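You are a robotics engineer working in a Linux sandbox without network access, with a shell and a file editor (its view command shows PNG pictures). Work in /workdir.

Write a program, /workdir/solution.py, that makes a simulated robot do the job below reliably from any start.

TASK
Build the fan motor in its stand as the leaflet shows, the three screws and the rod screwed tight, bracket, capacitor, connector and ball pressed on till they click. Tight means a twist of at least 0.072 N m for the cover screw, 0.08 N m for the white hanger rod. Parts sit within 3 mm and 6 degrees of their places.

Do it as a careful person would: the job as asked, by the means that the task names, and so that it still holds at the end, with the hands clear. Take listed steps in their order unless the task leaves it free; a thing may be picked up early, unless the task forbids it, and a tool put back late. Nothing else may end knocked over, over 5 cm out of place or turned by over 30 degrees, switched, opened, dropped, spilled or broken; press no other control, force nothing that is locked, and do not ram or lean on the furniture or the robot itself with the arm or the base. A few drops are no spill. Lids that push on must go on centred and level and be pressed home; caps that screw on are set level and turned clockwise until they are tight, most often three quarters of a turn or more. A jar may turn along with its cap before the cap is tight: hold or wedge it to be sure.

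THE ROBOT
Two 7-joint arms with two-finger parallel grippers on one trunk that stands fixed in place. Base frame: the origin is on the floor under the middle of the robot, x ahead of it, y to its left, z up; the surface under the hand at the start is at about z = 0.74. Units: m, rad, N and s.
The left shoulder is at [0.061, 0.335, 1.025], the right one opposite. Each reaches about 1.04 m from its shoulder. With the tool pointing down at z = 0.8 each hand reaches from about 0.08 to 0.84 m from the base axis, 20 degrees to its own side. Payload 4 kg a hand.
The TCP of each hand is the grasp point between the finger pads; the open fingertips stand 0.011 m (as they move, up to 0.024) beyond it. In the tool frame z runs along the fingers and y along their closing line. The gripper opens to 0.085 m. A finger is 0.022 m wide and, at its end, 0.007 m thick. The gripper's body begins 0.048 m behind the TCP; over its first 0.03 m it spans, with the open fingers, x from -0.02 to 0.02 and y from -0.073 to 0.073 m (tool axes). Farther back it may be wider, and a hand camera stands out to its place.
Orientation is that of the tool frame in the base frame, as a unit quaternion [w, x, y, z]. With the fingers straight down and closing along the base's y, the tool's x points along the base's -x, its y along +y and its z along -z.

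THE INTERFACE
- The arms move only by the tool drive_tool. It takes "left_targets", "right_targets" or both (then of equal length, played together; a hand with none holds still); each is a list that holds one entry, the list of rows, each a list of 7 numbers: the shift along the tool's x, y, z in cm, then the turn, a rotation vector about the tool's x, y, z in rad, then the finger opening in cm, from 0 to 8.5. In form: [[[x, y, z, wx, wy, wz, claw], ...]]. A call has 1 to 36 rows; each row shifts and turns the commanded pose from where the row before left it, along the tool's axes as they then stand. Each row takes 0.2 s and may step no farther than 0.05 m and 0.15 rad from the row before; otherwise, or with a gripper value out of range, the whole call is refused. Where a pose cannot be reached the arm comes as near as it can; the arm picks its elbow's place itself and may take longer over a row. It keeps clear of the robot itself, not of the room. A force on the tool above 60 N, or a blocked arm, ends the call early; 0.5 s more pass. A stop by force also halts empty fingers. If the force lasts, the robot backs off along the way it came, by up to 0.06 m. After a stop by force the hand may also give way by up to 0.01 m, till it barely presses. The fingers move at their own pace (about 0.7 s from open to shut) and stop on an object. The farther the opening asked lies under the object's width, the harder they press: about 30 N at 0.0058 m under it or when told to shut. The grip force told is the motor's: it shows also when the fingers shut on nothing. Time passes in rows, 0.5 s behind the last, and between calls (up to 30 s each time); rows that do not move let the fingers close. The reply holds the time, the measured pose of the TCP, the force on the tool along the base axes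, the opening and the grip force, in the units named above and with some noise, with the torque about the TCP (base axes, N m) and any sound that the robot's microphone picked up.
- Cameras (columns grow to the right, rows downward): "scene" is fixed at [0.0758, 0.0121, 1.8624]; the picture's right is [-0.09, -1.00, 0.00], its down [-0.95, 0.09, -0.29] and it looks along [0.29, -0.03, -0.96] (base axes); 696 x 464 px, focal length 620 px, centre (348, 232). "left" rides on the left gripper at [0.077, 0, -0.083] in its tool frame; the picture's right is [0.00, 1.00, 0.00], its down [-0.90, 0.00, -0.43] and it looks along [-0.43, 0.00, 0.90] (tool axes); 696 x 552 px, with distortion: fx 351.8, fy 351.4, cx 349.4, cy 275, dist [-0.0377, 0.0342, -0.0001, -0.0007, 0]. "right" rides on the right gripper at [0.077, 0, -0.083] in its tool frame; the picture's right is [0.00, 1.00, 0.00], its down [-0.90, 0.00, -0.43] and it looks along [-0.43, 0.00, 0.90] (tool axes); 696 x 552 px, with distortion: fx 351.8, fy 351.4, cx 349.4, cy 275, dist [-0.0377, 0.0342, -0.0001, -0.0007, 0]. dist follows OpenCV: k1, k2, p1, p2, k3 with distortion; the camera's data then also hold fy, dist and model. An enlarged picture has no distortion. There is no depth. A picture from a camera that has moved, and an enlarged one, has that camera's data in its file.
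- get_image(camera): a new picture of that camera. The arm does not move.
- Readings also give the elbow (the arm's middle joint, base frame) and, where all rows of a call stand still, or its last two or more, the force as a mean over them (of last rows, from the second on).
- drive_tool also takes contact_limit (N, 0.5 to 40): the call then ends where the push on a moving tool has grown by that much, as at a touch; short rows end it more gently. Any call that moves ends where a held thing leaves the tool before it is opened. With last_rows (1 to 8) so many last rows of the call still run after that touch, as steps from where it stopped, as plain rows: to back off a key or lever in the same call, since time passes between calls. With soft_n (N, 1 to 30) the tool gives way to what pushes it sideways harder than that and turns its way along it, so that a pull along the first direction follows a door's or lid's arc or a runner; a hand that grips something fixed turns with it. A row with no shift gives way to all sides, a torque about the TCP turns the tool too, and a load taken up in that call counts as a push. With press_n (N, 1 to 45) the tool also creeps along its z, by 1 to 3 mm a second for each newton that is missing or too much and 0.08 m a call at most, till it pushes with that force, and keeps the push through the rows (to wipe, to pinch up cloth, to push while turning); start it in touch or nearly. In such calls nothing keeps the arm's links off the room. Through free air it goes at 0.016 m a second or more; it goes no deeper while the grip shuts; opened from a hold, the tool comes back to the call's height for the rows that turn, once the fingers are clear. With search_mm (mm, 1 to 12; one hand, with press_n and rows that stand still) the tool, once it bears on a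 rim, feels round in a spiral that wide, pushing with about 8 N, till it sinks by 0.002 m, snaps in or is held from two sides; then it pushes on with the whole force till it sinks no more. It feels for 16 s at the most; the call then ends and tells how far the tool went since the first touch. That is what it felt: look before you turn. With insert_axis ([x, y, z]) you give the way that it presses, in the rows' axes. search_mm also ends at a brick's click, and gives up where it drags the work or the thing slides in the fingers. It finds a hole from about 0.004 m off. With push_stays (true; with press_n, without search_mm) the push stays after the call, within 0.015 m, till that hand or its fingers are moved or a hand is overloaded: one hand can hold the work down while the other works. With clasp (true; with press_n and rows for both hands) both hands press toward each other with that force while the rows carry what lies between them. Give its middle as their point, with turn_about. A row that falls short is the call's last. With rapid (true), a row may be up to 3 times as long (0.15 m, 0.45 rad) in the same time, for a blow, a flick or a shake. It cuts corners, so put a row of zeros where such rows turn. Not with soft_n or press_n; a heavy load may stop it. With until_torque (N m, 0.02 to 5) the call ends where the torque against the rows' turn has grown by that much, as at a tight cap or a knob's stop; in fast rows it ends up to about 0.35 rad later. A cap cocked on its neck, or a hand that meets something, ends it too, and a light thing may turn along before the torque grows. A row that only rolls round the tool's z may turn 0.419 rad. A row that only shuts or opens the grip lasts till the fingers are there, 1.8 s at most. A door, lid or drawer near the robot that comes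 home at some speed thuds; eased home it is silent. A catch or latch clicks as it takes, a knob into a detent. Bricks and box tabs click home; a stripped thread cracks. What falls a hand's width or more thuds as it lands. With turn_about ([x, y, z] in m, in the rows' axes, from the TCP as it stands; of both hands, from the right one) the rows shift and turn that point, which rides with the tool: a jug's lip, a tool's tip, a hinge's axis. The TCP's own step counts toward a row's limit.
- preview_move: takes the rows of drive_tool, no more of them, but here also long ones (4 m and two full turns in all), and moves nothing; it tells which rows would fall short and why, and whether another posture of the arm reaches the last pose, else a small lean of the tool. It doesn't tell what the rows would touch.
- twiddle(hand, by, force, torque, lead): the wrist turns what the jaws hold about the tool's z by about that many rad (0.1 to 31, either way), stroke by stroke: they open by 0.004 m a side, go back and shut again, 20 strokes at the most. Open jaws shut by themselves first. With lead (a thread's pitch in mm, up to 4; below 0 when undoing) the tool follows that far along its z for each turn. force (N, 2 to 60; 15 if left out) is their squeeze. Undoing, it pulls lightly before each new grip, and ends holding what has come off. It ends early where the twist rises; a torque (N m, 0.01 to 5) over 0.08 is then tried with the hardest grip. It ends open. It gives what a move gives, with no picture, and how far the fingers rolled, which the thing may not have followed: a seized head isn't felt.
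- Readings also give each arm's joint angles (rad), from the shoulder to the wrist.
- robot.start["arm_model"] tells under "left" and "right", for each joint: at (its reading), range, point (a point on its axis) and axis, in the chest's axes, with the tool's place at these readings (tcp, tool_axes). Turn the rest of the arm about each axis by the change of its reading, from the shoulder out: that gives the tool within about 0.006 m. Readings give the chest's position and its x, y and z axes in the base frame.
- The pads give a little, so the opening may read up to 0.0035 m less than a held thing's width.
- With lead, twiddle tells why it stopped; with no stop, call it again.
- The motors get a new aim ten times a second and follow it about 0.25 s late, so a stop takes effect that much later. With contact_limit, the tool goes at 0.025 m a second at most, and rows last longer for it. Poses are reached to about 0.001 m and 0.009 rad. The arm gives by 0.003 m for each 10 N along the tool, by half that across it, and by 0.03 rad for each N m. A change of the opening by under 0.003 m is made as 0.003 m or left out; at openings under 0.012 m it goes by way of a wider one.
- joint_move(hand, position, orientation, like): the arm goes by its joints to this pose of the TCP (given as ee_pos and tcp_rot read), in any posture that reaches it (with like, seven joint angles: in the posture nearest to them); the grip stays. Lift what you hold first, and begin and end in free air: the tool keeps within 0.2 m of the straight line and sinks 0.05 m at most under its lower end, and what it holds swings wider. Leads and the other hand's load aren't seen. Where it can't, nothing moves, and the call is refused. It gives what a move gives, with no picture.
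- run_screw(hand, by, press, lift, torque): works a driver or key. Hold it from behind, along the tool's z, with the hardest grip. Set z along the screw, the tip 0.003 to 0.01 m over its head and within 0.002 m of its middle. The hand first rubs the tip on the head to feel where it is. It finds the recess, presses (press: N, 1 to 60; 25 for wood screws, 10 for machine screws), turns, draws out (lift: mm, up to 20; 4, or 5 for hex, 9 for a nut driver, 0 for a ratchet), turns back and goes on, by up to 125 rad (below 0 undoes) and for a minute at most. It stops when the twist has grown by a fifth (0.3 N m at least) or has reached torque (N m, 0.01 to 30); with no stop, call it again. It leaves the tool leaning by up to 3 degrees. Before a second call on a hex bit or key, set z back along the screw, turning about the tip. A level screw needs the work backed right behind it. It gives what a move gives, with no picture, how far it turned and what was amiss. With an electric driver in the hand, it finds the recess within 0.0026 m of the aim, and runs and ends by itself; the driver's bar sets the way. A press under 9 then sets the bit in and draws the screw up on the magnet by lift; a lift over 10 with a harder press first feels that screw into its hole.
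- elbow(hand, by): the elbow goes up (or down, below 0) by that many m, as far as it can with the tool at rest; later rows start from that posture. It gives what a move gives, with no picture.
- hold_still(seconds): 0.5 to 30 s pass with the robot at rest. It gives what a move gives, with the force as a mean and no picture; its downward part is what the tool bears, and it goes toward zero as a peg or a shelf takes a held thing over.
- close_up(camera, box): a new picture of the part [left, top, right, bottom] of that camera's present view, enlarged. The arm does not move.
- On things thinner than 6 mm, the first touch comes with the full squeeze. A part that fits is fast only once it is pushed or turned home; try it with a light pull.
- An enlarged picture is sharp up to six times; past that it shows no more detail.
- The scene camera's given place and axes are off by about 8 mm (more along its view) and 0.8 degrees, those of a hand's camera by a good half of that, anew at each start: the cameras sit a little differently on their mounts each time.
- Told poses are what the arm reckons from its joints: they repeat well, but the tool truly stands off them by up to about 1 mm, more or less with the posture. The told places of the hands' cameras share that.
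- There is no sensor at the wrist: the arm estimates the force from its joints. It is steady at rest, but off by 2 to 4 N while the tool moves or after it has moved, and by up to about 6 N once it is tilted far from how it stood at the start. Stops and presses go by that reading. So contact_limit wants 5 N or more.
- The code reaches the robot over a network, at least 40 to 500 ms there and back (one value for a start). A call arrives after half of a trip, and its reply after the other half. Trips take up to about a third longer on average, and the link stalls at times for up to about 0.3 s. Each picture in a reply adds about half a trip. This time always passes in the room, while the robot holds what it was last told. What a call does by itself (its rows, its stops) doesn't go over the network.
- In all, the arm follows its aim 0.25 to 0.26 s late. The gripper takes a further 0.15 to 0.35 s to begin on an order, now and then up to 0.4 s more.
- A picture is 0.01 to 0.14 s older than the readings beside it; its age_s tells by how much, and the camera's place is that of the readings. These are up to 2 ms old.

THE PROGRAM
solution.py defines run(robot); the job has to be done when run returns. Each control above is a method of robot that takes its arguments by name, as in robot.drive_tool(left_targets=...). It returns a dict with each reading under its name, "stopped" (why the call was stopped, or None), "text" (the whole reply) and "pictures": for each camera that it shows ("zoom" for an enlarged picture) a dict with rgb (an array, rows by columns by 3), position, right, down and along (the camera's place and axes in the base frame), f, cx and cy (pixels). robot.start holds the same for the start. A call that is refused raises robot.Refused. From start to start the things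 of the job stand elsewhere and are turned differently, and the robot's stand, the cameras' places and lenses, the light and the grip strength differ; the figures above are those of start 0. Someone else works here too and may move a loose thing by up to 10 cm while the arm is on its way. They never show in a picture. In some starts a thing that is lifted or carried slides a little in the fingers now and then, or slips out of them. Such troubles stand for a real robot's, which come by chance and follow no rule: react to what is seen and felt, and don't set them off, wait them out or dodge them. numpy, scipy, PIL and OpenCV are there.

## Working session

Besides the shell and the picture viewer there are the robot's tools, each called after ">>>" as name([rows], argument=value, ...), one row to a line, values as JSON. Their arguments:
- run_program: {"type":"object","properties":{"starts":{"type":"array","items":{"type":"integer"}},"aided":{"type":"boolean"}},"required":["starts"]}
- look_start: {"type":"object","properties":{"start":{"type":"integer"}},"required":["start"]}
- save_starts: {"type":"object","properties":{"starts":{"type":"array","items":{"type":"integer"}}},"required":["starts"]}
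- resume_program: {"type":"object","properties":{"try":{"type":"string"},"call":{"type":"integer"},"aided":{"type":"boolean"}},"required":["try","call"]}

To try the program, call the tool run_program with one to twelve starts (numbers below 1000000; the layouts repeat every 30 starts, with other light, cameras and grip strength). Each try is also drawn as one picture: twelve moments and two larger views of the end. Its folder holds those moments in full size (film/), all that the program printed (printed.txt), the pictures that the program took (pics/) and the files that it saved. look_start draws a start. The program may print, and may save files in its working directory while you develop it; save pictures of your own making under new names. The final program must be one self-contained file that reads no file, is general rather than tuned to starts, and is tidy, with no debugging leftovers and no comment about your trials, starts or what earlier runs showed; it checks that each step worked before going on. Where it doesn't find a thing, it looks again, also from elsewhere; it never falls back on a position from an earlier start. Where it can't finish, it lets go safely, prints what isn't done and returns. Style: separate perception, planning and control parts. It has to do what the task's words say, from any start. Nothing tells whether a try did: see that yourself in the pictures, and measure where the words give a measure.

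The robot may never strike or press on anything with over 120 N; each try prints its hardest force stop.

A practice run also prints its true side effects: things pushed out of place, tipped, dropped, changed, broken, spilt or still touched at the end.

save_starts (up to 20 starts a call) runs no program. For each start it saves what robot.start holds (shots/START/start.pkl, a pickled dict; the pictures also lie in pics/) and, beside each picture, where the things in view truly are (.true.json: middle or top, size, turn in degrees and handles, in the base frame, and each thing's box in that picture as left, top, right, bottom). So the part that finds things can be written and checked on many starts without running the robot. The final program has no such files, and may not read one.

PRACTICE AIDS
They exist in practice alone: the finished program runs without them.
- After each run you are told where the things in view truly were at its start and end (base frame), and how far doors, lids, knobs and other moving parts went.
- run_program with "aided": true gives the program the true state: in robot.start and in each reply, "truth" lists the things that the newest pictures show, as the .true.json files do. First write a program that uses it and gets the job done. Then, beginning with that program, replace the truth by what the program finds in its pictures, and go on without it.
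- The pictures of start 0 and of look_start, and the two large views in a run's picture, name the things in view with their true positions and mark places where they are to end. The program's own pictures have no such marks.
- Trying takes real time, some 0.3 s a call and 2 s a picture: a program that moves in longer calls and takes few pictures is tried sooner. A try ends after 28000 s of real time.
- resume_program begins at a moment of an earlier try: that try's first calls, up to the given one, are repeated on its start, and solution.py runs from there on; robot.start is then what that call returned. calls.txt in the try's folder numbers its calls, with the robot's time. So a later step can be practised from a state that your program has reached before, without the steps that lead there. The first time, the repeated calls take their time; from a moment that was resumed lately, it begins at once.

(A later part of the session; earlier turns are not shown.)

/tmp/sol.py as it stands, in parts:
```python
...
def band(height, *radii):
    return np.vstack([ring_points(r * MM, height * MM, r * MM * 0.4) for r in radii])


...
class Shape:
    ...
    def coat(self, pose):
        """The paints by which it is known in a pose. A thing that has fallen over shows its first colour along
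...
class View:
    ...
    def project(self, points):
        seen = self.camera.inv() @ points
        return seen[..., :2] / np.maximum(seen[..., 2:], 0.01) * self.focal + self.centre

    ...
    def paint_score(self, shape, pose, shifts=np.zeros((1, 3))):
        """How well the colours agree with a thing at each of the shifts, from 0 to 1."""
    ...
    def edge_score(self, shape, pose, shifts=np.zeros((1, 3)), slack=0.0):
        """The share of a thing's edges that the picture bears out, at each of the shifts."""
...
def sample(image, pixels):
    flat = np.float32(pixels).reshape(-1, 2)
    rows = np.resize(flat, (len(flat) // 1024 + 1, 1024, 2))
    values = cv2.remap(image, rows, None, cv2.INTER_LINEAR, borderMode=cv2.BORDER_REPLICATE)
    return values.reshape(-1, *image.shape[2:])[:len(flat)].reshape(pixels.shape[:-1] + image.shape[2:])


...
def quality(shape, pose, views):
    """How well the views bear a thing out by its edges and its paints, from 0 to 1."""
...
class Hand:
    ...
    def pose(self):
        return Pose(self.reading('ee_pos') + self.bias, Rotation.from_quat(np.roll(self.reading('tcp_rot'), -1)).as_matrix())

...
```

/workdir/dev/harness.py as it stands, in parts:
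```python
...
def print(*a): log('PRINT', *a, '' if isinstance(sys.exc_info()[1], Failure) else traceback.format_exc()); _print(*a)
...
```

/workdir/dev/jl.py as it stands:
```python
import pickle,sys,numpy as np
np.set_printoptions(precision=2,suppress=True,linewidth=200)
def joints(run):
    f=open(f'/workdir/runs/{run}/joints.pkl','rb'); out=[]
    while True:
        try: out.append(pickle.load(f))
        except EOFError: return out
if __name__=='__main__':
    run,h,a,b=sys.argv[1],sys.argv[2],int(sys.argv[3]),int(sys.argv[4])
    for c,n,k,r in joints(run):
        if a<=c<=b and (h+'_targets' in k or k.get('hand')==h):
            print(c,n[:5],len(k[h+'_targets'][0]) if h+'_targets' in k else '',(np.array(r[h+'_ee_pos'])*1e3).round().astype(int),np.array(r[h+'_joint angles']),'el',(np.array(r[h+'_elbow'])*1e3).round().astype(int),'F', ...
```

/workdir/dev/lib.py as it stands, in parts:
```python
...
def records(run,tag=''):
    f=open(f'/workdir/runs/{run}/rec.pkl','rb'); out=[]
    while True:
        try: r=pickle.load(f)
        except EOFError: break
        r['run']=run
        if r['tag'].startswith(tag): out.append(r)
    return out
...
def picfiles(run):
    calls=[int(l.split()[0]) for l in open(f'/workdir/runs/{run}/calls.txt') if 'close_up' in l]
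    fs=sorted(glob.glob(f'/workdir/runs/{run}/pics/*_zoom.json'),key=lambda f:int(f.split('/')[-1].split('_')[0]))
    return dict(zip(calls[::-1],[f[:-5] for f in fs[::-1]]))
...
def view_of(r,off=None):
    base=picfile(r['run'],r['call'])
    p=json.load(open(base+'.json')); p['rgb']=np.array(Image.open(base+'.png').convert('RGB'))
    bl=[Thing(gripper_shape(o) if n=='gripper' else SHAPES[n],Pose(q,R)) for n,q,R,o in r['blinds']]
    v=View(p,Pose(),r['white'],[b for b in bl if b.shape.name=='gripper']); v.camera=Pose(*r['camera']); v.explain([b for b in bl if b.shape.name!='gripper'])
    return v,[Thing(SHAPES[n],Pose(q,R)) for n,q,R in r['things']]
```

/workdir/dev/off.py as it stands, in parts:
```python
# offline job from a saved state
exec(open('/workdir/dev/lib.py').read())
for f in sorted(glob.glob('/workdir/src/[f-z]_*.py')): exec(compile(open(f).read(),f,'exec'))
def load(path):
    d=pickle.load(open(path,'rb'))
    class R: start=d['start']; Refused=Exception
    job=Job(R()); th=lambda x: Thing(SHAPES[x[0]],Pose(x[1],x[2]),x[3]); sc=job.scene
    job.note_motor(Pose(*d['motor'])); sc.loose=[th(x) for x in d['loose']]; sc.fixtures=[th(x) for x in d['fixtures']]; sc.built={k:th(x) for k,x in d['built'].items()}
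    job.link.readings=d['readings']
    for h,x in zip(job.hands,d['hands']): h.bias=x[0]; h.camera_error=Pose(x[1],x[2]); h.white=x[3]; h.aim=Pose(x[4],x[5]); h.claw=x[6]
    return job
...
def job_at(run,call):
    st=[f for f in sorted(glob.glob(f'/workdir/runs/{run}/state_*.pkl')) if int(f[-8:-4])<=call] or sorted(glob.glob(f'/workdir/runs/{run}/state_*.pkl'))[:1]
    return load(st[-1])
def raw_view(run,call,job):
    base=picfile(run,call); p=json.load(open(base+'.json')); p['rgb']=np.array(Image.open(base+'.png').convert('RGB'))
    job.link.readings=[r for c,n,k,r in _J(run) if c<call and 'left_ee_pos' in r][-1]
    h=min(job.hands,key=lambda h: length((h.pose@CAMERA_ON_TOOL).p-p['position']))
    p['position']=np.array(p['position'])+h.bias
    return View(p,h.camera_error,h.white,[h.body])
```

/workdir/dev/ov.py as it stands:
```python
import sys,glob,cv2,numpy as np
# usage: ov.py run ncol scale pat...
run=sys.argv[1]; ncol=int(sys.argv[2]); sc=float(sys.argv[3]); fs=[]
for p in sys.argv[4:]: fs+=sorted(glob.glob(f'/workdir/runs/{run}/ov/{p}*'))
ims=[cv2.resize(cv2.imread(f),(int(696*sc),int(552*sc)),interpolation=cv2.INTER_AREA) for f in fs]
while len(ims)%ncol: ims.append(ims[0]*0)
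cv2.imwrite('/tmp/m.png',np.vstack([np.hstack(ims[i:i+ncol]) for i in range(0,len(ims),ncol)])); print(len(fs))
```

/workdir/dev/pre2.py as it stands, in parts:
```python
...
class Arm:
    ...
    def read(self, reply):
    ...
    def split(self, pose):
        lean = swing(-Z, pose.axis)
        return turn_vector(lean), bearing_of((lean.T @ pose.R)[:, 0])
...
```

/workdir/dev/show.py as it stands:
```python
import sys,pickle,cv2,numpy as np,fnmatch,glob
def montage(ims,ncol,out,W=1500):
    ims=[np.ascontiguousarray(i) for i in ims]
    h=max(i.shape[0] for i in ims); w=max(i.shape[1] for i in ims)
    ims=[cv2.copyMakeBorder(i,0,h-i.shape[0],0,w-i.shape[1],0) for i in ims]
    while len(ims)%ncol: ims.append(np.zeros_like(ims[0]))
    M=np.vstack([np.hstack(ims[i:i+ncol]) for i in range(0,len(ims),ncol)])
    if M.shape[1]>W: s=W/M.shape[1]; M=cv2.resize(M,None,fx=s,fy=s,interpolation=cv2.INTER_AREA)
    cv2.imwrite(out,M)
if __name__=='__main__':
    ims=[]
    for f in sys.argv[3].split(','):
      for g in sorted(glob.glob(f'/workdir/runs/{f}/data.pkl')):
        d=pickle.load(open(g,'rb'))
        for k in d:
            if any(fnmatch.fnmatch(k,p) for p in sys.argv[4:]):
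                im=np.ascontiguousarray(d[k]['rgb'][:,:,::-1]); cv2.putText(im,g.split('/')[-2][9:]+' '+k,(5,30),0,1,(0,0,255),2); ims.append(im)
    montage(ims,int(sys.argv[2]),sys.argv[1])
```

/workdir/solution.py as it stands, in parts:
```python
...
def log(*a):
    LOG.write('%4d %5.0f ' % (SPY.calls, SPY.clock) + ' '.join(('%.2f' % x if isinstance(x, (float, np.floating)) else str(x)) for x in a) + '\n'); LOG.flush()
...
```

View /tmp/m.png

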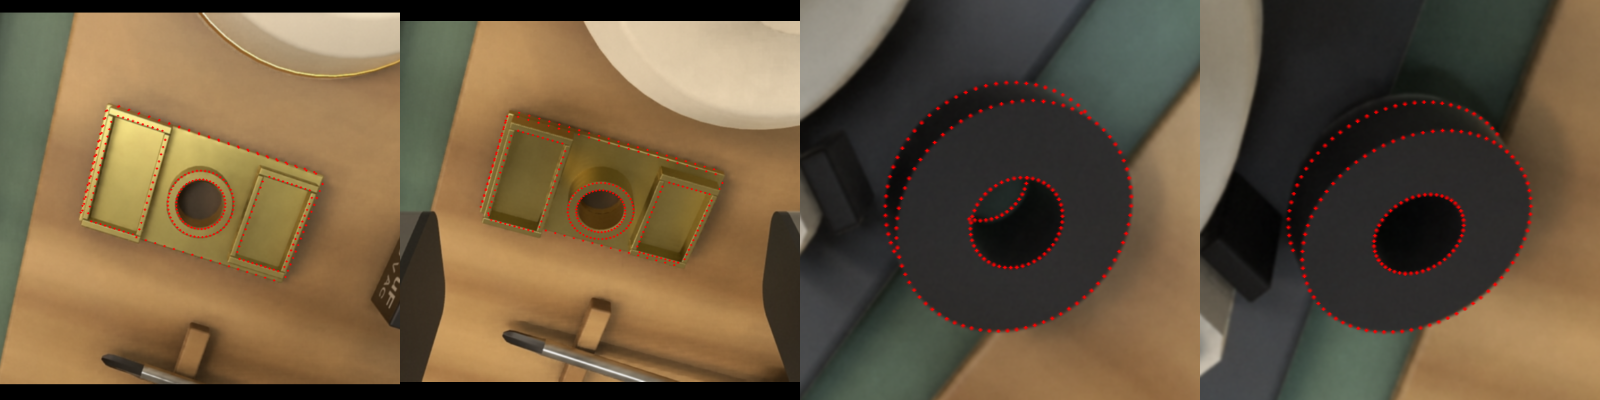

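```bash
cd /workdir; cat > /tmp/t2.py <<'E'
exec(open('/workdir/dev/lib.py').read())
import collections
cv2.setNumThreads(1)
part=int(sys.argv[1]); out=[]
runs=[r.split('/')[-1] for r in sorted(glob.glob('/workdir/runs/03[126]_*'))]
for run in runs[part::2]:
    for r in records(run,'examine'):
        v,T=view_of(r); t=T[0]
        if t.middle[2]>0.82: continue
        vals=[]
        L=np.log((v.rgb+8)/v.white); med=np.median(L[::4,::4,1])
        for name,shows,pts in t.shape.coat(t.pose):
            x=sample(L.astype(np.float32),v.project(t.pose@pts)); vals.append((name,shows,np.c_[x[:,0]-x[:,1],x[:,2]-x[:,1],x[:,1]-med]))
        out.append((run,r['call'],t.shape.name,float(v.edge_score(t.shape,t.pose)[0]),float(v.paint_score(t.shape,t.pose)[0]),quality(t.shape,t.pose,[v]),vals,v.white))
pickle.dump(out,open(f'/tmp/paint{part}.pkl','wb'))
E
python3 /tmp/t2.py 0 & python3 /tmp/t2.py 1; wait; cat > /tmp/t3.py <<'E'
import pickle,numpy as np,collections
np.set_printoptions(precision=2,suppress=True,linewidth=170)
D=pickle.load(open('/tmp/paint0.pkl','rb'))+pickle.load(open('/tmp/paint1.pkl','rb'))
for n in sorted({d[2] for d in D}):
    S=[d for d in D if d[2]==n]; pc=lambda k: np.percentile([d[k] for d in S],[0,3,10,50])
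    print(n,len(S),'edge',pc(3),'paint',pc(4),'q',pc(5),[(d[0][4:],d[1]) for d in sorted(S,key=lambda d:d[5])[:2]])
for d in D:
    if d[2]=='bracket': print(d[0][4:],d[1],'%.2f'%d[4],np.median(np.vstack([v[2] for v in d[6] if v[1]]),0),np.median(d[6][-1][2],0),d[7])
E
python3 /tmp/t3.py
```

```text
ball 60 edge [0.3  0.57 0.62 0.78] paint [0.97 0.97 0.98 1.  ] q [0.3  0.57 0.61 0.78] [('start2', 1113), ('start40', 1134)]
bearing 132 edge [0.   0.46 0.83 0.89] paint [0. 1. 1. 1.] q [0.   0.46 0.82 0.89] [('start2', 70), ('start4', 202)]
bell 50 edge [0.28 0.63 0.67 0.73] paint [0.59 0.66 0.68 0.76] q [0.24 0.56 0.58 0.64] [('start2', 1079), ('start54', 854)]
bracket 76 edge [0.44 0.53 0.64 0.8 ] paint [0.   0.66 0.8  0.98] q [0.07 0.43 0.58 0.79] [('start51', 1147), ('start22', 648)]
capacitor 126 edge [0.03 0.49 0.69 0.83] paint [0.   0.28 0.3  0.89] q [0.   0.4  0.48 0.73] [('start50', 667), ('start50', 677)]
collar 70 edge [0.3  0.47 0.78 0.86] paint [0.82 0.97 1.   1.  ] q [0.29 0.47 0.78 0.85] [('start2', 800), ('start22', 614)]
connector 88 edge [0.42 0.68 0.84 0.88] paint [0.9 1.  1.  1. ] q [0.42 0.68 0.84 0.88] [('start8', 701), ('start2', 961)]
rod 52 edge [0.28 0.42 0.66 0.72] paint [0.   0.67 0.74 0.83] q [0.06 0.27 0.57 0.67] [('start47', 783), ('start2', 998)]
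rotor ring 64 edge [0.63 0.8  0.84 0.9 ] paint [0.77 0.93 1.   1.  ] q [0.62 0.8  0.83 0.89] [('start4', 101), ('start8', 100)]
screw 332 edge [0.16 0.26 0.3  0.43] paint [0.   0.   0.74 0.94] q [0.04 0.07 0.38 0.63] [('start35', 693), ('start35', 999)]
spacer 74 edge [0.   0.12 0.71 0.82] paint [0.   0.14 0.93 1.  ] q [0.   0.1  0.65 0.82] [('start44', 171), ('start34', 171)]
stator 66 edge [0.23 0.47 0.65 0.8 ] paint [0.48 0.53 0.64 0.73] q [0.19 0.4  0.53 0.69] [('start4', 134), ('start10', 136)]
upper cover 72 edge [0.36 0.74 0.86 0.91] paint [0.71 0.74 0.77 0.91] q [0.32 0.73 0.76 0.85] [('start4', 232), ('start2', 262)]
start1 737 1.00 [ 0.   -0.37  0.09] [ 0.17 -0.23  0.02] [1.08 1.   0.88]
start1 740 1.00 [ 0.05 -0.43 -0.07] [ 0.19 -0.26  0.13] [1.08 1.   0.88]
start1 745 1.00 [ 0.01 -0.38  0.38] [ 0.16 -0.2   0.07] [1.1  1.   0.89]
start1 748 1.00 [ 0.04 -0.38  0.28] [ 0.16 -0.22  0.13] [1.1  1.   0.89]
start14 688 1.00 [ 0.02 -0.37  0.12] [ 0.13 -0.19 -0.02] [1.07 1.   0.89]
start14 691 0.87 [ 0.07 -0.42 -0.07] [ 0.16 -0.24  0.14] [1.07 1.   0.89]
start22 645 0.96 [ 0.03 -0.39  0.11] [ 0.16 -0.23  0.08] [1.05 1.   0.86]
start22 648 0.65 [ 0.08 -0.44 -0.21] [ 0.18 -0.28  0.17] [1.05 1.   0.86]
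start7 672 0.99 [ 0.03 -0.38  0.18] [ 0.16 -0.23  0.03] [1.01 1.   0.9 ]
start7 675 0.90 [ 0.07 -0.46 -0.15] [ 0.2  -0.28  0.05] [1.01 1.   0.9 ]
start7 680 0.99 [ 0.03 -0.36  0.38] [ 0.16 -0.2   0.05] [1.06 1.   0.89]
start7 683 0.97 [ 0.07 -0.4   0.19] [ 0.17 -0.22  0.09] [1.06 1.   0.89]
start33 633 0.99 [ 0.03 -0.38  0.11] [ 0.17 -0.24  0.04] [1.07 1.   0.9 ]
start33 636 0.80 [ 0.07 -0.45 -0.19] [ 0.2  -0.28  0.07] [1.07 1.   0.9 ]
start36 735 0.99 [ 0.02 -0.37  0.15] [ 0.16 -0.22  0.06] [1.08 1.   0.92]
start36 738 0.89 [ 0.06 -0.43 -0.18] [ 0.19 -0.26  0.14] [1.08 1.   0.92]
start36 749 0.99 [ 0.02 -0.38  0.15] [ 0.15 -0.22  0.05] [1.08 1.   0.92]
start36 752 0.88 [ 0.06 -0.44 -0.21] [ 0.19 -0.27  0.15] [1.08 1.   0.92]
start36 763 0.99 [ 0.02 -0.38  0.16] [ 0.16 -0.21  0.06] [1.08 1.   0.92]
start36 766 0.93 [ 0.06 -0.45 -0.2 ] [ 0.19 -0.27  0.15] [1.08 1.   0.92]
start39 758 1.00 [ 0.02 -0.4   0.1 ] [ 0.18 -0.25  0.04] [1.07 1.   0.87]
start39 761 0.93 [ 0.07 -0.46 -0.09] [ 0.2  -0.29  0.1 ] [1.07 1.   0.87]
start49 702 0.97 [ 0.02 -0.36  0.11] [ 0.16 -0.2   0.02] [1.03 1.   0.96]
start49 705 0.75 [ 0.08 -0.47 -0.15] [ 0.18 -0.27  0.13] [1.03 1.   0.96]
start49 710 0.95 [ 0.01 -0.35  0.38] [ 0.14 -0.21  0.05] [1.04 1.   0.96]
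start49 713 1.00 [ 0.06 -0.43  0.13] [ 0.16 -0.24  0.14] [1.04 1.   0.96]
start42 626 1.00 [ 0.02 -0.38  0.11] [ 0.17 -0.23  0.07] [1.02 1.   0.89]
start42 629 0.86 [ 0.07 -0.46 -0.16] [ 0.19 -0.28  0.18] [1.02 1.   0.89]
start45 686 1.00 [ 0.05 -0.4  -0.02] [ 0.14 -0.16  0.  ] [1.02 1.   0.89]
start45 689 0.81 [ 0.07 -0.48 -0.21] [ 0.18 -0.25  0.06] [1.02 1.   0.89]
start45 694 0.98 [ 0.02 -0.37  0.41] [ 0.13 -0.14  0.03] [1.09 1.   0.86]
start45 697 0.88 [ 0.07 -0.42  0.17] [ 0.15 -0.19  0.07] [1.09 1.   0.86]
start48 666 0.99 [ 0.02 -0.38  0.13] [ 0.16 -0.23  0.06] [1.09 1.   0.9 ]
start48 669 0.99 [ 0.06 -0.45 -0.12] [ 0.19 -0.28  0.1 ] [1.09 1.   0.9 ]
start48 675 0.97 [ 0.02 -0.36  0.36] [ 0.15 -0.18  0.08] [1.03 1.   0.92]
start48 678 1.00 [ 0.04 -0.39  0.17] [ 0.17 -0.23  0.12] [1.03 1.   0.92]
start51 1144 0.34 [ 0.1  -0.39  0.16] [ 0.23 -0.22  0.07] [1.01 1.   0.85]
start51 1147 0.00 [ 0.15 -0.45 -0.11] [ 0.25 -0.27  0.2 ] [1.01 1.   0.85]
start54 648 0.99 [ 0.01 -0.37  0.1 ] [ 0.16 -0.23  0.04] [1.05 1.   0.91]
start54 651 0.87 [ 0.07 -0.46 -0.12] [ 0.19 -0.29  0.12] [1.05 1.   0.91]
start54 656 0.99 [ 0.02 -0.32  0.4 ] [ 0.15 -0.18  0.06] [1.01 1.   0.91]
start54 659 0.91 [ 0.07 -0.4   0.17] [ 0.18 -0.23  0.11] [1.01 1.   0.91]
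start2 833 0.97 [ 0.01 -0.37  0.11] [ 0.16 -0.22  0.03] [1.03 1.   0.92]
start2 836 0.93 [ 0.06 -0.45 -0.18] [ 0.18 -0.27  0.06] [1.03 1.   0.92]
start2 841 0.99 [ 0.03 -0.37  0.39] [ 0.16 -0.2   0.03] [1.05 1.   0.91]
start2 844 1.00 [ 0.06 -0.4   0.19] [ 0.18 -0.23  0.09] [1.05 1.   0.91]
start8 613 0.99 [ 0.02 -0.38  0.1 ] [ 0.16 -0.23  0.05] [1.09 1.   0.9 ]
start8 616 0.93 [ 0.07 -0.45 -0.12] [ 0.19 -0.27  0.14] [1.09 1.   0.9 ]
start34 658 0.98 [ 0.03 -0.38  0.1 ] [ 0.17 -0.23  0.05] [1.05 1.   0.91]
start34 661 0.69 [ 0.08 -0.47 -0.17] [ 0.19 -0.27  0.12] [1.05 1.   0.91]
start37 622 0.98 [ 0.   -0.37  0.09] [ 0.16 -0.23  0.03] [0.99 1.   0.96]
start37 625 0.98 [ 0.06 -0.47 -0.13] [ 0.19 -0.3   0.06] [0.99 1.   0.96]
start37 630 0.90 [-0.02 -0.31  0.41] [ 0.12 -0.19  0.06] [1.04 1.   0.92]
start37 633 0.98 [ 0.04 -0.4   0.24] [ 0.14 -0.2   0.08] [1.04 1.   0.92]
start40 786 0.93 [ 0.02 -0.4   0.06] [ 0.11 -0.13 -0.01] [1.05 1.   0.9 ]
start40 789 0.90 [ 0.07 -0.45 -0.28] [ 0.16 -0.23  0.03] [1.05 1.   0.9 ]
start40 808 0.99 [ 0.03 -0.4   0.08] [ 0.12 -0.14 -0.02] [1.05 1.   0.9 ]
start40 811 0.92 [ 0.07 -0.46 -0.27] [ 0.15 -0.24  0.05] [1.05 1.   0.9 ]
start40 831 0.99 [ 0.02 -0.39  0.16] [ 0.16 -0.17 -0.06] [1.05 1.   0.9 ]
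start40 834 0.84 [ 0.08 -0.47 -0.17] [ 0.18 -0.26  0.16] [1.05 1.   0.9 ]
start47 668 0.99 [ 0.02 -0.38  0.06] [ 0.17 -0.21  0.07] [1.07 1.   0.9 ]
start47 671 0.91 [ 0.06 -0.46 -0.16] [ 0.18 -0.27  0.18] [1.07 1.   0.9 ]
start52 669 1.00 [ 0.02 -0.37  0.09] [ 0.16 -0.24  0.06] [1.   1.   0.91]
start52 672 0.76 [ 0.08 -0.44 -0.21] [ 0.19 -0.28  0.15] [1.   1.   0.91]
start41 648 1.00 [ 0.01 -0.36  0.1 ] [ 0.17 -0.21  0.05] [1.05 1.   0.95]
start41 651 0.96 [ 0.06 -0.43 -0.14] [ 0.19 -0.25  0.16] [1.05 1.   0.95]
start43 616 1.00 [ 0.02 -0.37  0.03] [ 0.17 -0.22  0.03] [1.   1.   0.92]
start43 619 0.92 [ 0.06 -0.45 -0.12] [ 0.18 -0.27  0.17] [1.   1.   0.92]
start46 655 0.98 [ 0.01 -0.37  0.22] [ 0.16 -0.23  0.07] [1.03 1.   0.93]
start46 658 0.89 [ 0.07 -0.45 -0.12] [ 0.19 -0.28  0.09] [1.03 1.   0.93]
start50 626 0.99 [ 0.02 -0.38  0.15] [ 0.16 -0.21  0.06] [1.07 1.   0.93]
start50 629 0.93 [ 0.06 -0.44 -0.15] [ 0.19 -0.26  0.18] [1.07 1.   0.93]
start53 848 1.00 [ 0.02 -0.37  0.11] [ 0.16 -0.22  0.05] [1.06 1.   0.92]
start53 851 0.80 [ 0.07 -0.45 -0.11] [ 0.19 -0.27  0.18] [1.06 1.   0.92]
start55 629 0.98 [ 0.03 -0.39  0.17] [ 0.15 -0.22 -0.  ] [1.04 1.   0.93]
start55 632 0.91 [ 0.07 -0.45 -0.17] [ 0.18 -0.28  0.09] [1.04 1.   0.93]
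```

```bash
cd /workdir; cat > /tmp/t4.py <<'E'
exec(open('/workdir/dev/off.py').read())
for run in ('036_start51','036_start50','032_start37','036_start42'):
    job=job_at(run,0); print(run,[h.white for h in job.hands])
    for c in sorted(picfiles(run))[1:9]:
        v=raw_view(run,c,job); m=job.scene.motor
        out=[np.median(sample(v.rgb,v.project(m@b)),0) for b in (band(0,65.5),band(-24,28,40),band(-29,90))]
        print('  ',c,*[ '%s %s'%(o.round(),(o/o[1])[[0,2]]) for o in out])
E
python3 /tmp/t4.py
```

```text
036_start51 [array([1.04, 1.  , 0.9 ], dtype=float32), array([1.01, 1.  , 0.85], dtype=float32)]
   9 [195. 187. 168.] [1.04 0.9 ] [191. 188. 182.] [1.01 0.97] [68. 66. 64.] [1.02 0.97]
   12 [196. 188. 165.] [1.05 0.88] [150. 146. 139.] [1.03 0.95] [72. 72. 70.] [1.   0.98]
   15 [204. 192. 168.] [1.06 0.88] [190. 184. 176.] [1.04 0.96] [61. 62. 60.] [0.98 0.98]
   17 [217. 208. 182.] [1.05 0.88] [188. 185. 180.] [1.01 0.97] [63. 66. 64.] [0.95 0.97]
   30 [255. 251. 214.] [1.01 0.85] [248. 241. 227.] [1.03 0.94] [88. 87. 83.] [1.02 0.96]
   33 [253. 231. 195.] [1.1  0.85] [157. 148. 134.] [1.06 0.9 ] [85. 84. 80.] [1.02 0.96]
   35 [251. 228. 192.] [1.1  0.85] [233. 223. 207.] [1.04 0.93] [79. 76. 72.] [1.04 0.95]
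   37 [249. 229. 195.] [1.09 0.85] [207. 199. 186.] [1.04 0.94] [77. 77. 74.] [1.01 0.97]
036_start50 [array([1.02, 1.  , 0.96], dtype=float32), array([1.07, 1.  , 0.93], dtype=float32)]
   9 [207. 203. 196.] [1.02 0.97] [203. 208. 215.] [0.97 1.03] [68. 69. 73.] [0.99 1.05]
   12 [191. 185. 175.] [1.03 0.95] [150. 151. 154.] [0.99 1.02] [72. 75. 80.] [0.97 1.07]
   15 [194. 185. 174.] [1.05 0.94] [179. 181. 189.] [0.99 1.04] [58. 59. 61.] [0.98 1.04]
   17 [189. 184. 175.] [1.02 0.95] [165. 168. 176.] [0.98 1.04] [58. 60. 65.] [0.96 1.08]
   30 [202. 188. 176.] [1.07 0.93] [187. 186. 194.] [1.   1.04] [62. 62. 65.] [1.01 1.05]
   33 [180. 170. 157.] [1.06 0.92] [109. 106. 107.] [1.03 1.01] [61. 60. 63.] [1.02 1.05]
   35 [200. 186. 175.] [1.07 0.94] [193. 187. 189.] [1.03 1.01] [63. 63. 67.] [1.   1.07]
   38 [205. 192. 180.] [1.07 0.94] [171. 170. 175.] [1.01 1.03] [63. 65. 68.] [0.97 1.05]
032_start37 [array([1.04, 1.  , 0.92], dtype=float32), array([0.99, 1.  , 0.96], dtype=float32)]
   8 [236. 226. 209.] [1.04 0.92] [227. 232. 237.] [0.98 1.02] [72. 79. 85.] [0.92 1.08]
   11 [250. 245. 228.] [1.02 0.93] [195. 197. 198.] [0.99 1.01] [ 95.  97. 102.] [0.97 1.05]
   13 [240. 239. 229.] [1.   0.96] [241. 241. 245.] [1.   1.02] [75. 76. 82.] [0.99 1.08]
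   15 [239. 232. 217.] [1.03 0.93] [194. 202. 213.] [0.96 1.05] [73. 77. 81.] [0.95 1.05]
   28 [208. 210. 200.] [0.99 0.95] [176. 191. 204.] [0.92 1.06] [58. 63. 69.] [0.92 1.09]
   31 [206. 207. 195.] [1.   0.94] [126. 133. 136.] [0.95 1.02] [69. 77. 81.] [0.9  1.06]
   33 [201. 200. 188.] [1.01 0.94] [180. 193. 200.] [0.94 1.04] [60. 68. 76.] [0.87 1.11]
   36 [184. 185. 175.] [1.   0.94] [144. 156. 166.] [0.92 1.06] [55. 63. 69.] [0.88 1.09]
036_start42 [array([1.05, 1.  , 0.88], dtype=float32), array([1.02, 1.  , 0.89], dtype=float32)]
   9 [207. 197. 173.] [1.05 0.88] [209. 205. 196.] [1.02 0.96] [63. 64. 62.] [0.99 0.96]
   12 [188. 178. 153.] [1.05 0.86] [155. 151. 140.] [1.02 0.92] [75. 73. 69.] [1.03 0.95]
   15 [218. 209. 180.] [1.05 0.86] [214. 211. 196.] [1.01 0.93] [66. 67. 65.] [1.   0.97]
   17 [196. 186. 160.] [1.05 0.86] [171. 172. 164.] [0.99 0.95] [56. 57. 55.] [0.99 0.97]
   30 [181. 177. 157.] [1.03 0.89] [164. 171. 170.] [0.96 0.99] [54. 56. 55.] [0.97 1.  ]
   33 [163. 157. 137.] [1.04 0.87] [94. 95. 90.] [0.98 0.94] [52. 56. 55.] [0.94 0.98]
   35 [193. 187. 164.] [1.03 0.88] [181. 185. 179.] [0.97 0.97] [56. 59. 59.] [0.95 1.  ]
   38 [178. 174. 154.] [1.03 0.89] [150. 156. 154.] [0.96 0.99] [53. 57. 58.] [0.92 1.02]
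```

```bash
cd /workdir; W=190 dev/lg 036_start50 655 790 "zzz" | head -40; python3 dev/ov.py 036_start50 4 0.5 0667 0671 0677 068 069
```

```text
 661 1468 inspect bracket miss (0.3 0.8 0) [0.88, 0.78] free (-0.3 -0.1 -0.9) tilt 0.8 [0.89, 0.78] yaw -0.5 truth d(-1.2 0.9 0.2) t0 y-90.0
 661 1468 ===== capacitor cpu 85 02:08
 667 1476 examined right capacitor q 0.44 (397.9 -247.1 756.2) tilt 90.0 yaw -1.2 moved (3.8 4.0 4.8) truth d(16.9 33.9 0.2) t90 y75.0
 667 1476 grasp shift right in footing (0.0 0.0 34.6) lean 0 tilt 0 roll -15 open 40.00
 671 1483 hover (4.8 1.6 0) edge 0.06
 671 1483 PRINT capacitor: the capacitor has moved 
 677 1489 examined right capacitor q 0.43 (381.3 -274.4 760.5) tilt 18.2 yaw 176.4 moved (-16.5 -27.3 4.3) truth d(0.3 6.6 4.5) t90 y75.0
 677 1489 grasp shift right in footing (0.0 0.0 36.1) lean 0 tilt 18 roll -17 open 30.00
 681 1496 hover (-0.9 -0.9 0.0) edge 0.17
 683 1500 sank right left 3.70 at (388.2 -270.6 786.1)
 684 1501 PRINT capacitor: the fingers met something at the capacitor 
 690 1508 examined right capacitor q 0.70 (379.8 -281.0 756.2) tilt 90.0 yaw -2.0 moved (-1.6 -6.5 -4.3) truth d(-1.2 0.0 0.2) t90 y75.0
 690 1508 grasp shift right in footing (0 0.0 26.6) lean 0 tilt 0 roll -11 open 40.00
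 694 1514 hover (-0.1 -0.4 0.0) edge 0.95
 695 1517 sank right left -0.20 at (380.1 -281.3 774.6)
 697 1520 picked opening 25.90 in hand (-0.3 -13.0 18.6) grip 33.80
 702 1530 sank right left 12.10 at (527.3 -268.2 774.9)
 704 1533 laid down (527.1 -268.0 756.3) tilt 90.0 yaw -44.9
 710 1540 examined right capacitor q 0.75 (527.2 -267.9 756.2) tilt 90.0 yaw -45.2 moved (0.1 0.1 -0.1) truth d(-0.8 0.1 0.2) t90 y38.0
 710 1540 grasp right right in footing (0.0 -16.9 29.6) lean 35 tilt 35 roll -122 open 48.00
 715 1552 hover (-0.2 -0.5 0) edge 0.97
 716 1555 sank right left 0.00 at (515.2 -280.0 777.8)
 718 1558 picked opening 34.00 in hand (-12.1 0 35.0) grip 33.30
 722 1569 !! elbow ['elbow']
 725 1576 sank right left 11.80 at (436.7 162.3 778.0)
 727 1579 laid down (452.0 177.7 761.0) tilt 0.2 yaw 134.9
 730 1592 !! elbow ['elbow']
 736 1600 examined left capacitor q 0.75 (451.5 177.4 761.2) yaw 135.0 moved (-0.5 -0.3 0.2) truth d(-0.5 0.4 0.2) t0 y-135.0
 736 1600 grasp work left in footing (0.0 0.0 33.0) lean 0 tilt 0 roll 66 open 48.00
 740 1607 hover (-0.3 -0.3 0) edge 0.93
 741 1610 sank left left 0.10 at (452.1 177.1 781.3)
 743 1614 picked opening 34.00 in hand (-0.2 0.0 33.4) grip 34.00
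 748 1623 swung right (330.6 -302.4 1119.6) [-1.1 0.7 -2.1 1.7 -2.6 -1.8 2.3]
 749 1628 swung right (506.3 -46.3 1445.2) [-1.1 0.7 -2.1 1.7 -2.4 -0.2 2.1]
 750 1636 swung right (632.7 -274.5 1369.5) [ 0.1 -0.1 -0. 1.7 -0.1 0.2 0.1]
 751 1641 swung right (330.2 -302.5 1119.8) [ 0. -0.1 -0. 1.7 -0. 1.5 0. ]
 757 1654 regard capacitor shift (0.0 -0.2 0.0) turn 0.0 edges [0.75, 0.73] spot (-0.2 -0.1 -0.1) (0.2 -0.1 0.4) q 0.79 eye 169 truth d(-0.6 0.2 0.6) t0 y-91.0
 757 1654 remeasured bracket (0.0 -0.7 0) yaw -0.2 edges [0.79]
 760 1659 sank left left 9.40 at (517.7 34.1 870.0)
 760 1659 over seat 1.40
9
```

View /tmp/m.png

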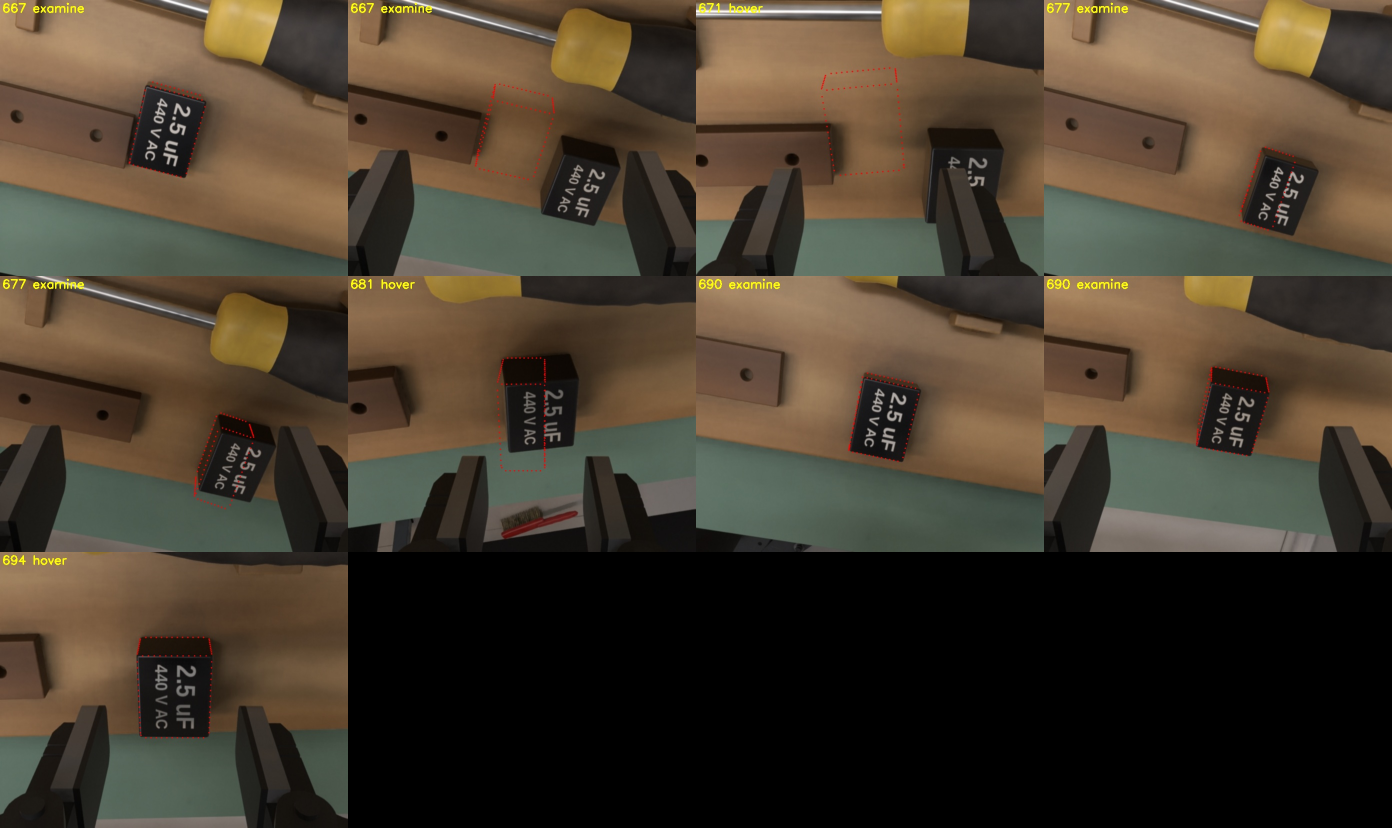

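```bash
cd /workdir; sed -n 60,212p src/b_solids.py; cat dev/sub.py
```

```text
        enters, leaves = self.passage(starts, directions, 0.45 * MM)
        return np.maximum(enters, 0.8 * MM) < np.minimum(leaves, ends)


def tube(bore, radius, bottom, top):
    return Turned((bore, bottom), (radius, bottom), (radius, top), (bore, top))


def along(corners, spacing):
    """Points along a polyline."""
    return np.vstack([np.linspace(a, b, int(length(b - a) / spacing) + 2)
                      for a, b in zip(corners[:-1], corners[1:])])


def ring_points(radius, height, spacing):
    count = int(max(8, 2 * np.pi * radius / spacing))
    angles = (np.arange(count) + 0.5) * 2 * np.pi / count
    return np.c_[radius * np.cos(angles), radius * np.sin(angles), np.full(count, height)]


def circle(radius, height, x=0, y=0):
    """An edge, as rows of point and direction."""
    points = ring_points(radius * MM, height * MM, np.sqrt(radius) * 0.4 * MM)
    return np.c_[points + np.array([x, y, 0]) * MM, unit(np.cross(Z, points))]


def segment(start, end):
    start, end = np.array(start) * MM, np.array(end) * MM
    points = np.linspace(start, end, int(2.5 * np.sqrt(length(end - start) / MM)) + 2)[1:-1]
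    return np.c_[points, np.tile(unit(end - start), (len(points), 1))]


def frame(xs, ys, height):
    corners = [(xs[0], ys[0], height), (xs[1], ys[0], height), (xs[1], ys[1], height), (xs[0], ys[1], height)]
    return np.vstack([segment(corners[k - 1], corners[k]) for k in range(4)])


def box_edges(half_x, half_y, bottom, top):
    posts = [segment((i * half_x, j * half_y, bottom), (i * half_x, j * half_y, top)) for i in (-1, 1) for j in (-1, 1)]
    return np.vstack([frame((-half_x, half_x), (-half_y, half_y), z) for z in (bottom, top)] + posts)


def thrice(edges):
    """Edges repeated at the three ears."""
    return np.vstack([(edges.reshape(-1, 3) @ turn(Z * angle).T).reshape(-1, 6) for angle in EAR_ANGLES])


def band(height, *radii):
    return np.vstack([ring_points(r * MM, height * MM, r * MM * 0.4) for r in radii])


def spots(xs, ys, zs):
    return np.array(list(itertools.product(xs, ys, zs)), float) * MM


class Shape:
    """What a thing is like. Paints are (colour, whether it shows, where), from above and from below; limbs are
    the round walls (radius, height, radius, height) whose outline depends on where they are seen from."""

    def __init__(self, name, solids, edges=(), limbs=(), paints=(), underside=(), turns=0, lies=(Pose(),), leans=0,
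                 cues=(1, 0.5)):
        self.name, self.solids, self.limbs, self.paints, self.underside = name, solids, limbs, paints, underside
        self.edges = np.vstack([np.zeros((0, 6)), *edges])
        self.turns = turns      # how often it looks the same in a full turn; 0 for a round thing
        self.lies = lies        # how it may rest on a level top at height 0
        self.leans = leans * DEG    # how it typically leans when it has not come to rest flat
        self.cues = cues        # how much its edges and its paints count in telling it
        self.skin = np.vstack([solid.skin for solid in solids])
        self.middle = np.array([0, 0, (self.skin[:, 2].min() + self.skin[:, 2].max()) / 2])
        self.size = length(self.skin - self.middle).max()

    def distance(self, points):
        return np.min([solid.distance(points) for solid in self.solids], axis=0)

    def hides(self, points, eye):
        """Which of the points this shape hides from the eye."""
        directions, ends = unit(eye - points), length(eye - points) - 40 * MM
        if not np.any(length(np.cross(self.middle - points, directions)) < self.size):
            return np.zeros(len(points), bool)
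        return np.any([solid.crossed(points, directions, ends) for solid in self.solids], axis=0)

    def coat(self, pose):
        """The paints by which it is known in a pose. A thing that has fallen over shows its first colour along
        its axis, or beside the print on a flat face, and none of that round its outline."""
        if len(self.lies) == 1 or pose.tilt < 1:
            return self.paints
        if self.underside and pose.tilt > np.pi - 1:
            return self.underside
        side, top = unit(np.cross(pose.R[2], Z)), 2 * self.middle[2]
        heights = np.linspace(0.1, 0.9, 6) * top
        halves = np.outer([np.abs(self.skin[np.abs(self.skin[:, 2] - z) < 3 * MM] @ side).max() for z in heights], side)
        axis, colour, spread = np.outer(heights, Z), self.paints[0][0], 0.86 if self.turns else 0.4
        return [(colour, True, np.vstack([axis - spread * halves, axis + spread * halves])),
                (colour, False, np.vstack([axis + k * (halves + 3 * MM * side) for k in (-1, 1)])),
                (colour, False, np.array([-4 * MM * Z, (top + 4 * MM) * Z]))]

    def detail(self, point, radius):
        """The same shape with only the edges near a point."""
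        shape = copy.copy(self)
        shape.edges, shape.limbs = self.edges[length(self.edges[:, :3] - point) < radius], ()
        return shape

    def outline(self, eye):
        """The edges that can be seen from the eye."""
        edges = [self.edges]
        for r0, z0, r1, z1 in self.limbs:
            facing = (r0 * MM + (r1 - r0) / (z1 - z0) * (eye[2] - z0 * MM)) / max(np.hypot(*eye[:2]), MM)
            if abs(facing) < 0.8:
                for angle in bearing_of(eye) + np.arccos(facing) * np.array([-1, 1]):
                    edges.append(segment(heading(angle) * r0 + Z * z0, heading(angle) * r1 + Z * z1))
        edges = np.vstack(edges)
        end_on = np.abs(np.sum(unit(eye - edges[:, :3]) * edges[:, 3:], axis=1)) > 0.96
        return edges[~end_on & ~self.hides(edges[:, :3], eye)]


UPRIGHT, FALLEN, OVERTURNED = 'upright', 'fallen', 'overturned'


class Thing:
    """A shape at a place."""

    def __init__(self, shape, pose, quality=1.0):
        self.shape, self.pose, self.quality = shape, pose, quality
        self.middle = pose @ shape.middle

    def skin(self):
        return self.pose @ self.shape.skin

    def distance(self, points):
        return self.shape.distance(self.pose.inv() @ points)

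    def hides(self, points, eye):
        inverse = self.pose.inv()
        return self.shape.hides(inverse @ points, inverse @ eye)

    def lie(self):
        """The way to rest that it is nearest to."""
        if self.shape.turns:
            return max(self.shape.lies, key=lambda lie: lie.R[2] @ self.pose.R[2])
        return min(self.shape.lies, key=lambda lie: abs(lie.tilt - self.pose.tilt))

    @property
    def stance(self):
        return (UPRIGHT, FALLEN, OVERTURNED)[round(self.lie.tilt / (np.pi / 2))]

    @property
    def footing(self):
        """The frame in which it rests in that way: on the floor, if it does not lean."""
        up = self.pose.R[2]
        spin = 0 if self.shape.turns or self.stance != FALLEN else bearing_of(up) - bearing_of(self.lie.R[2])
        return self.pose @ upright((0, 0, 0), spin) @ self.lie.inv()
def sub(f,a,b):
    f='/workdir/'+(f if '/' in f else {'a':'src/a_math.py','b':'src/b_solids.py','c':'src/c_parts.py','d':'src/d_perception.py','e':'src/e_planning.py','f':'src/f_control.py','g':'src/g_job.py','h':'dev/harness.py'}[f])
    s=open(f).read(); assert s.count(a)==1,(f,a,s.count(a)); open(f,'w').write(s.replace(a,b))
def between(f,a,b,new):
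    """replace from the start of a up to (not including) b"""
    f='/workdir/'+(f if '/' in f else {'a':'src/a_math.py','b':'src/b_solids.py','c':'src/c_parts.py','d':'src/d_perception.py','e':'src/e_planning.py','f':'src/f_control.py','g':'src/g_job.py','h':'dev/harness.py'}[f])
    s=open(f).read(); assert s.count(a)==1,(f,a,s.count(a)); i=s.index(a); j=s.index(b,i+1) if b else len(s); open(f,'w').write(s[:i]+new+s[j:])
```

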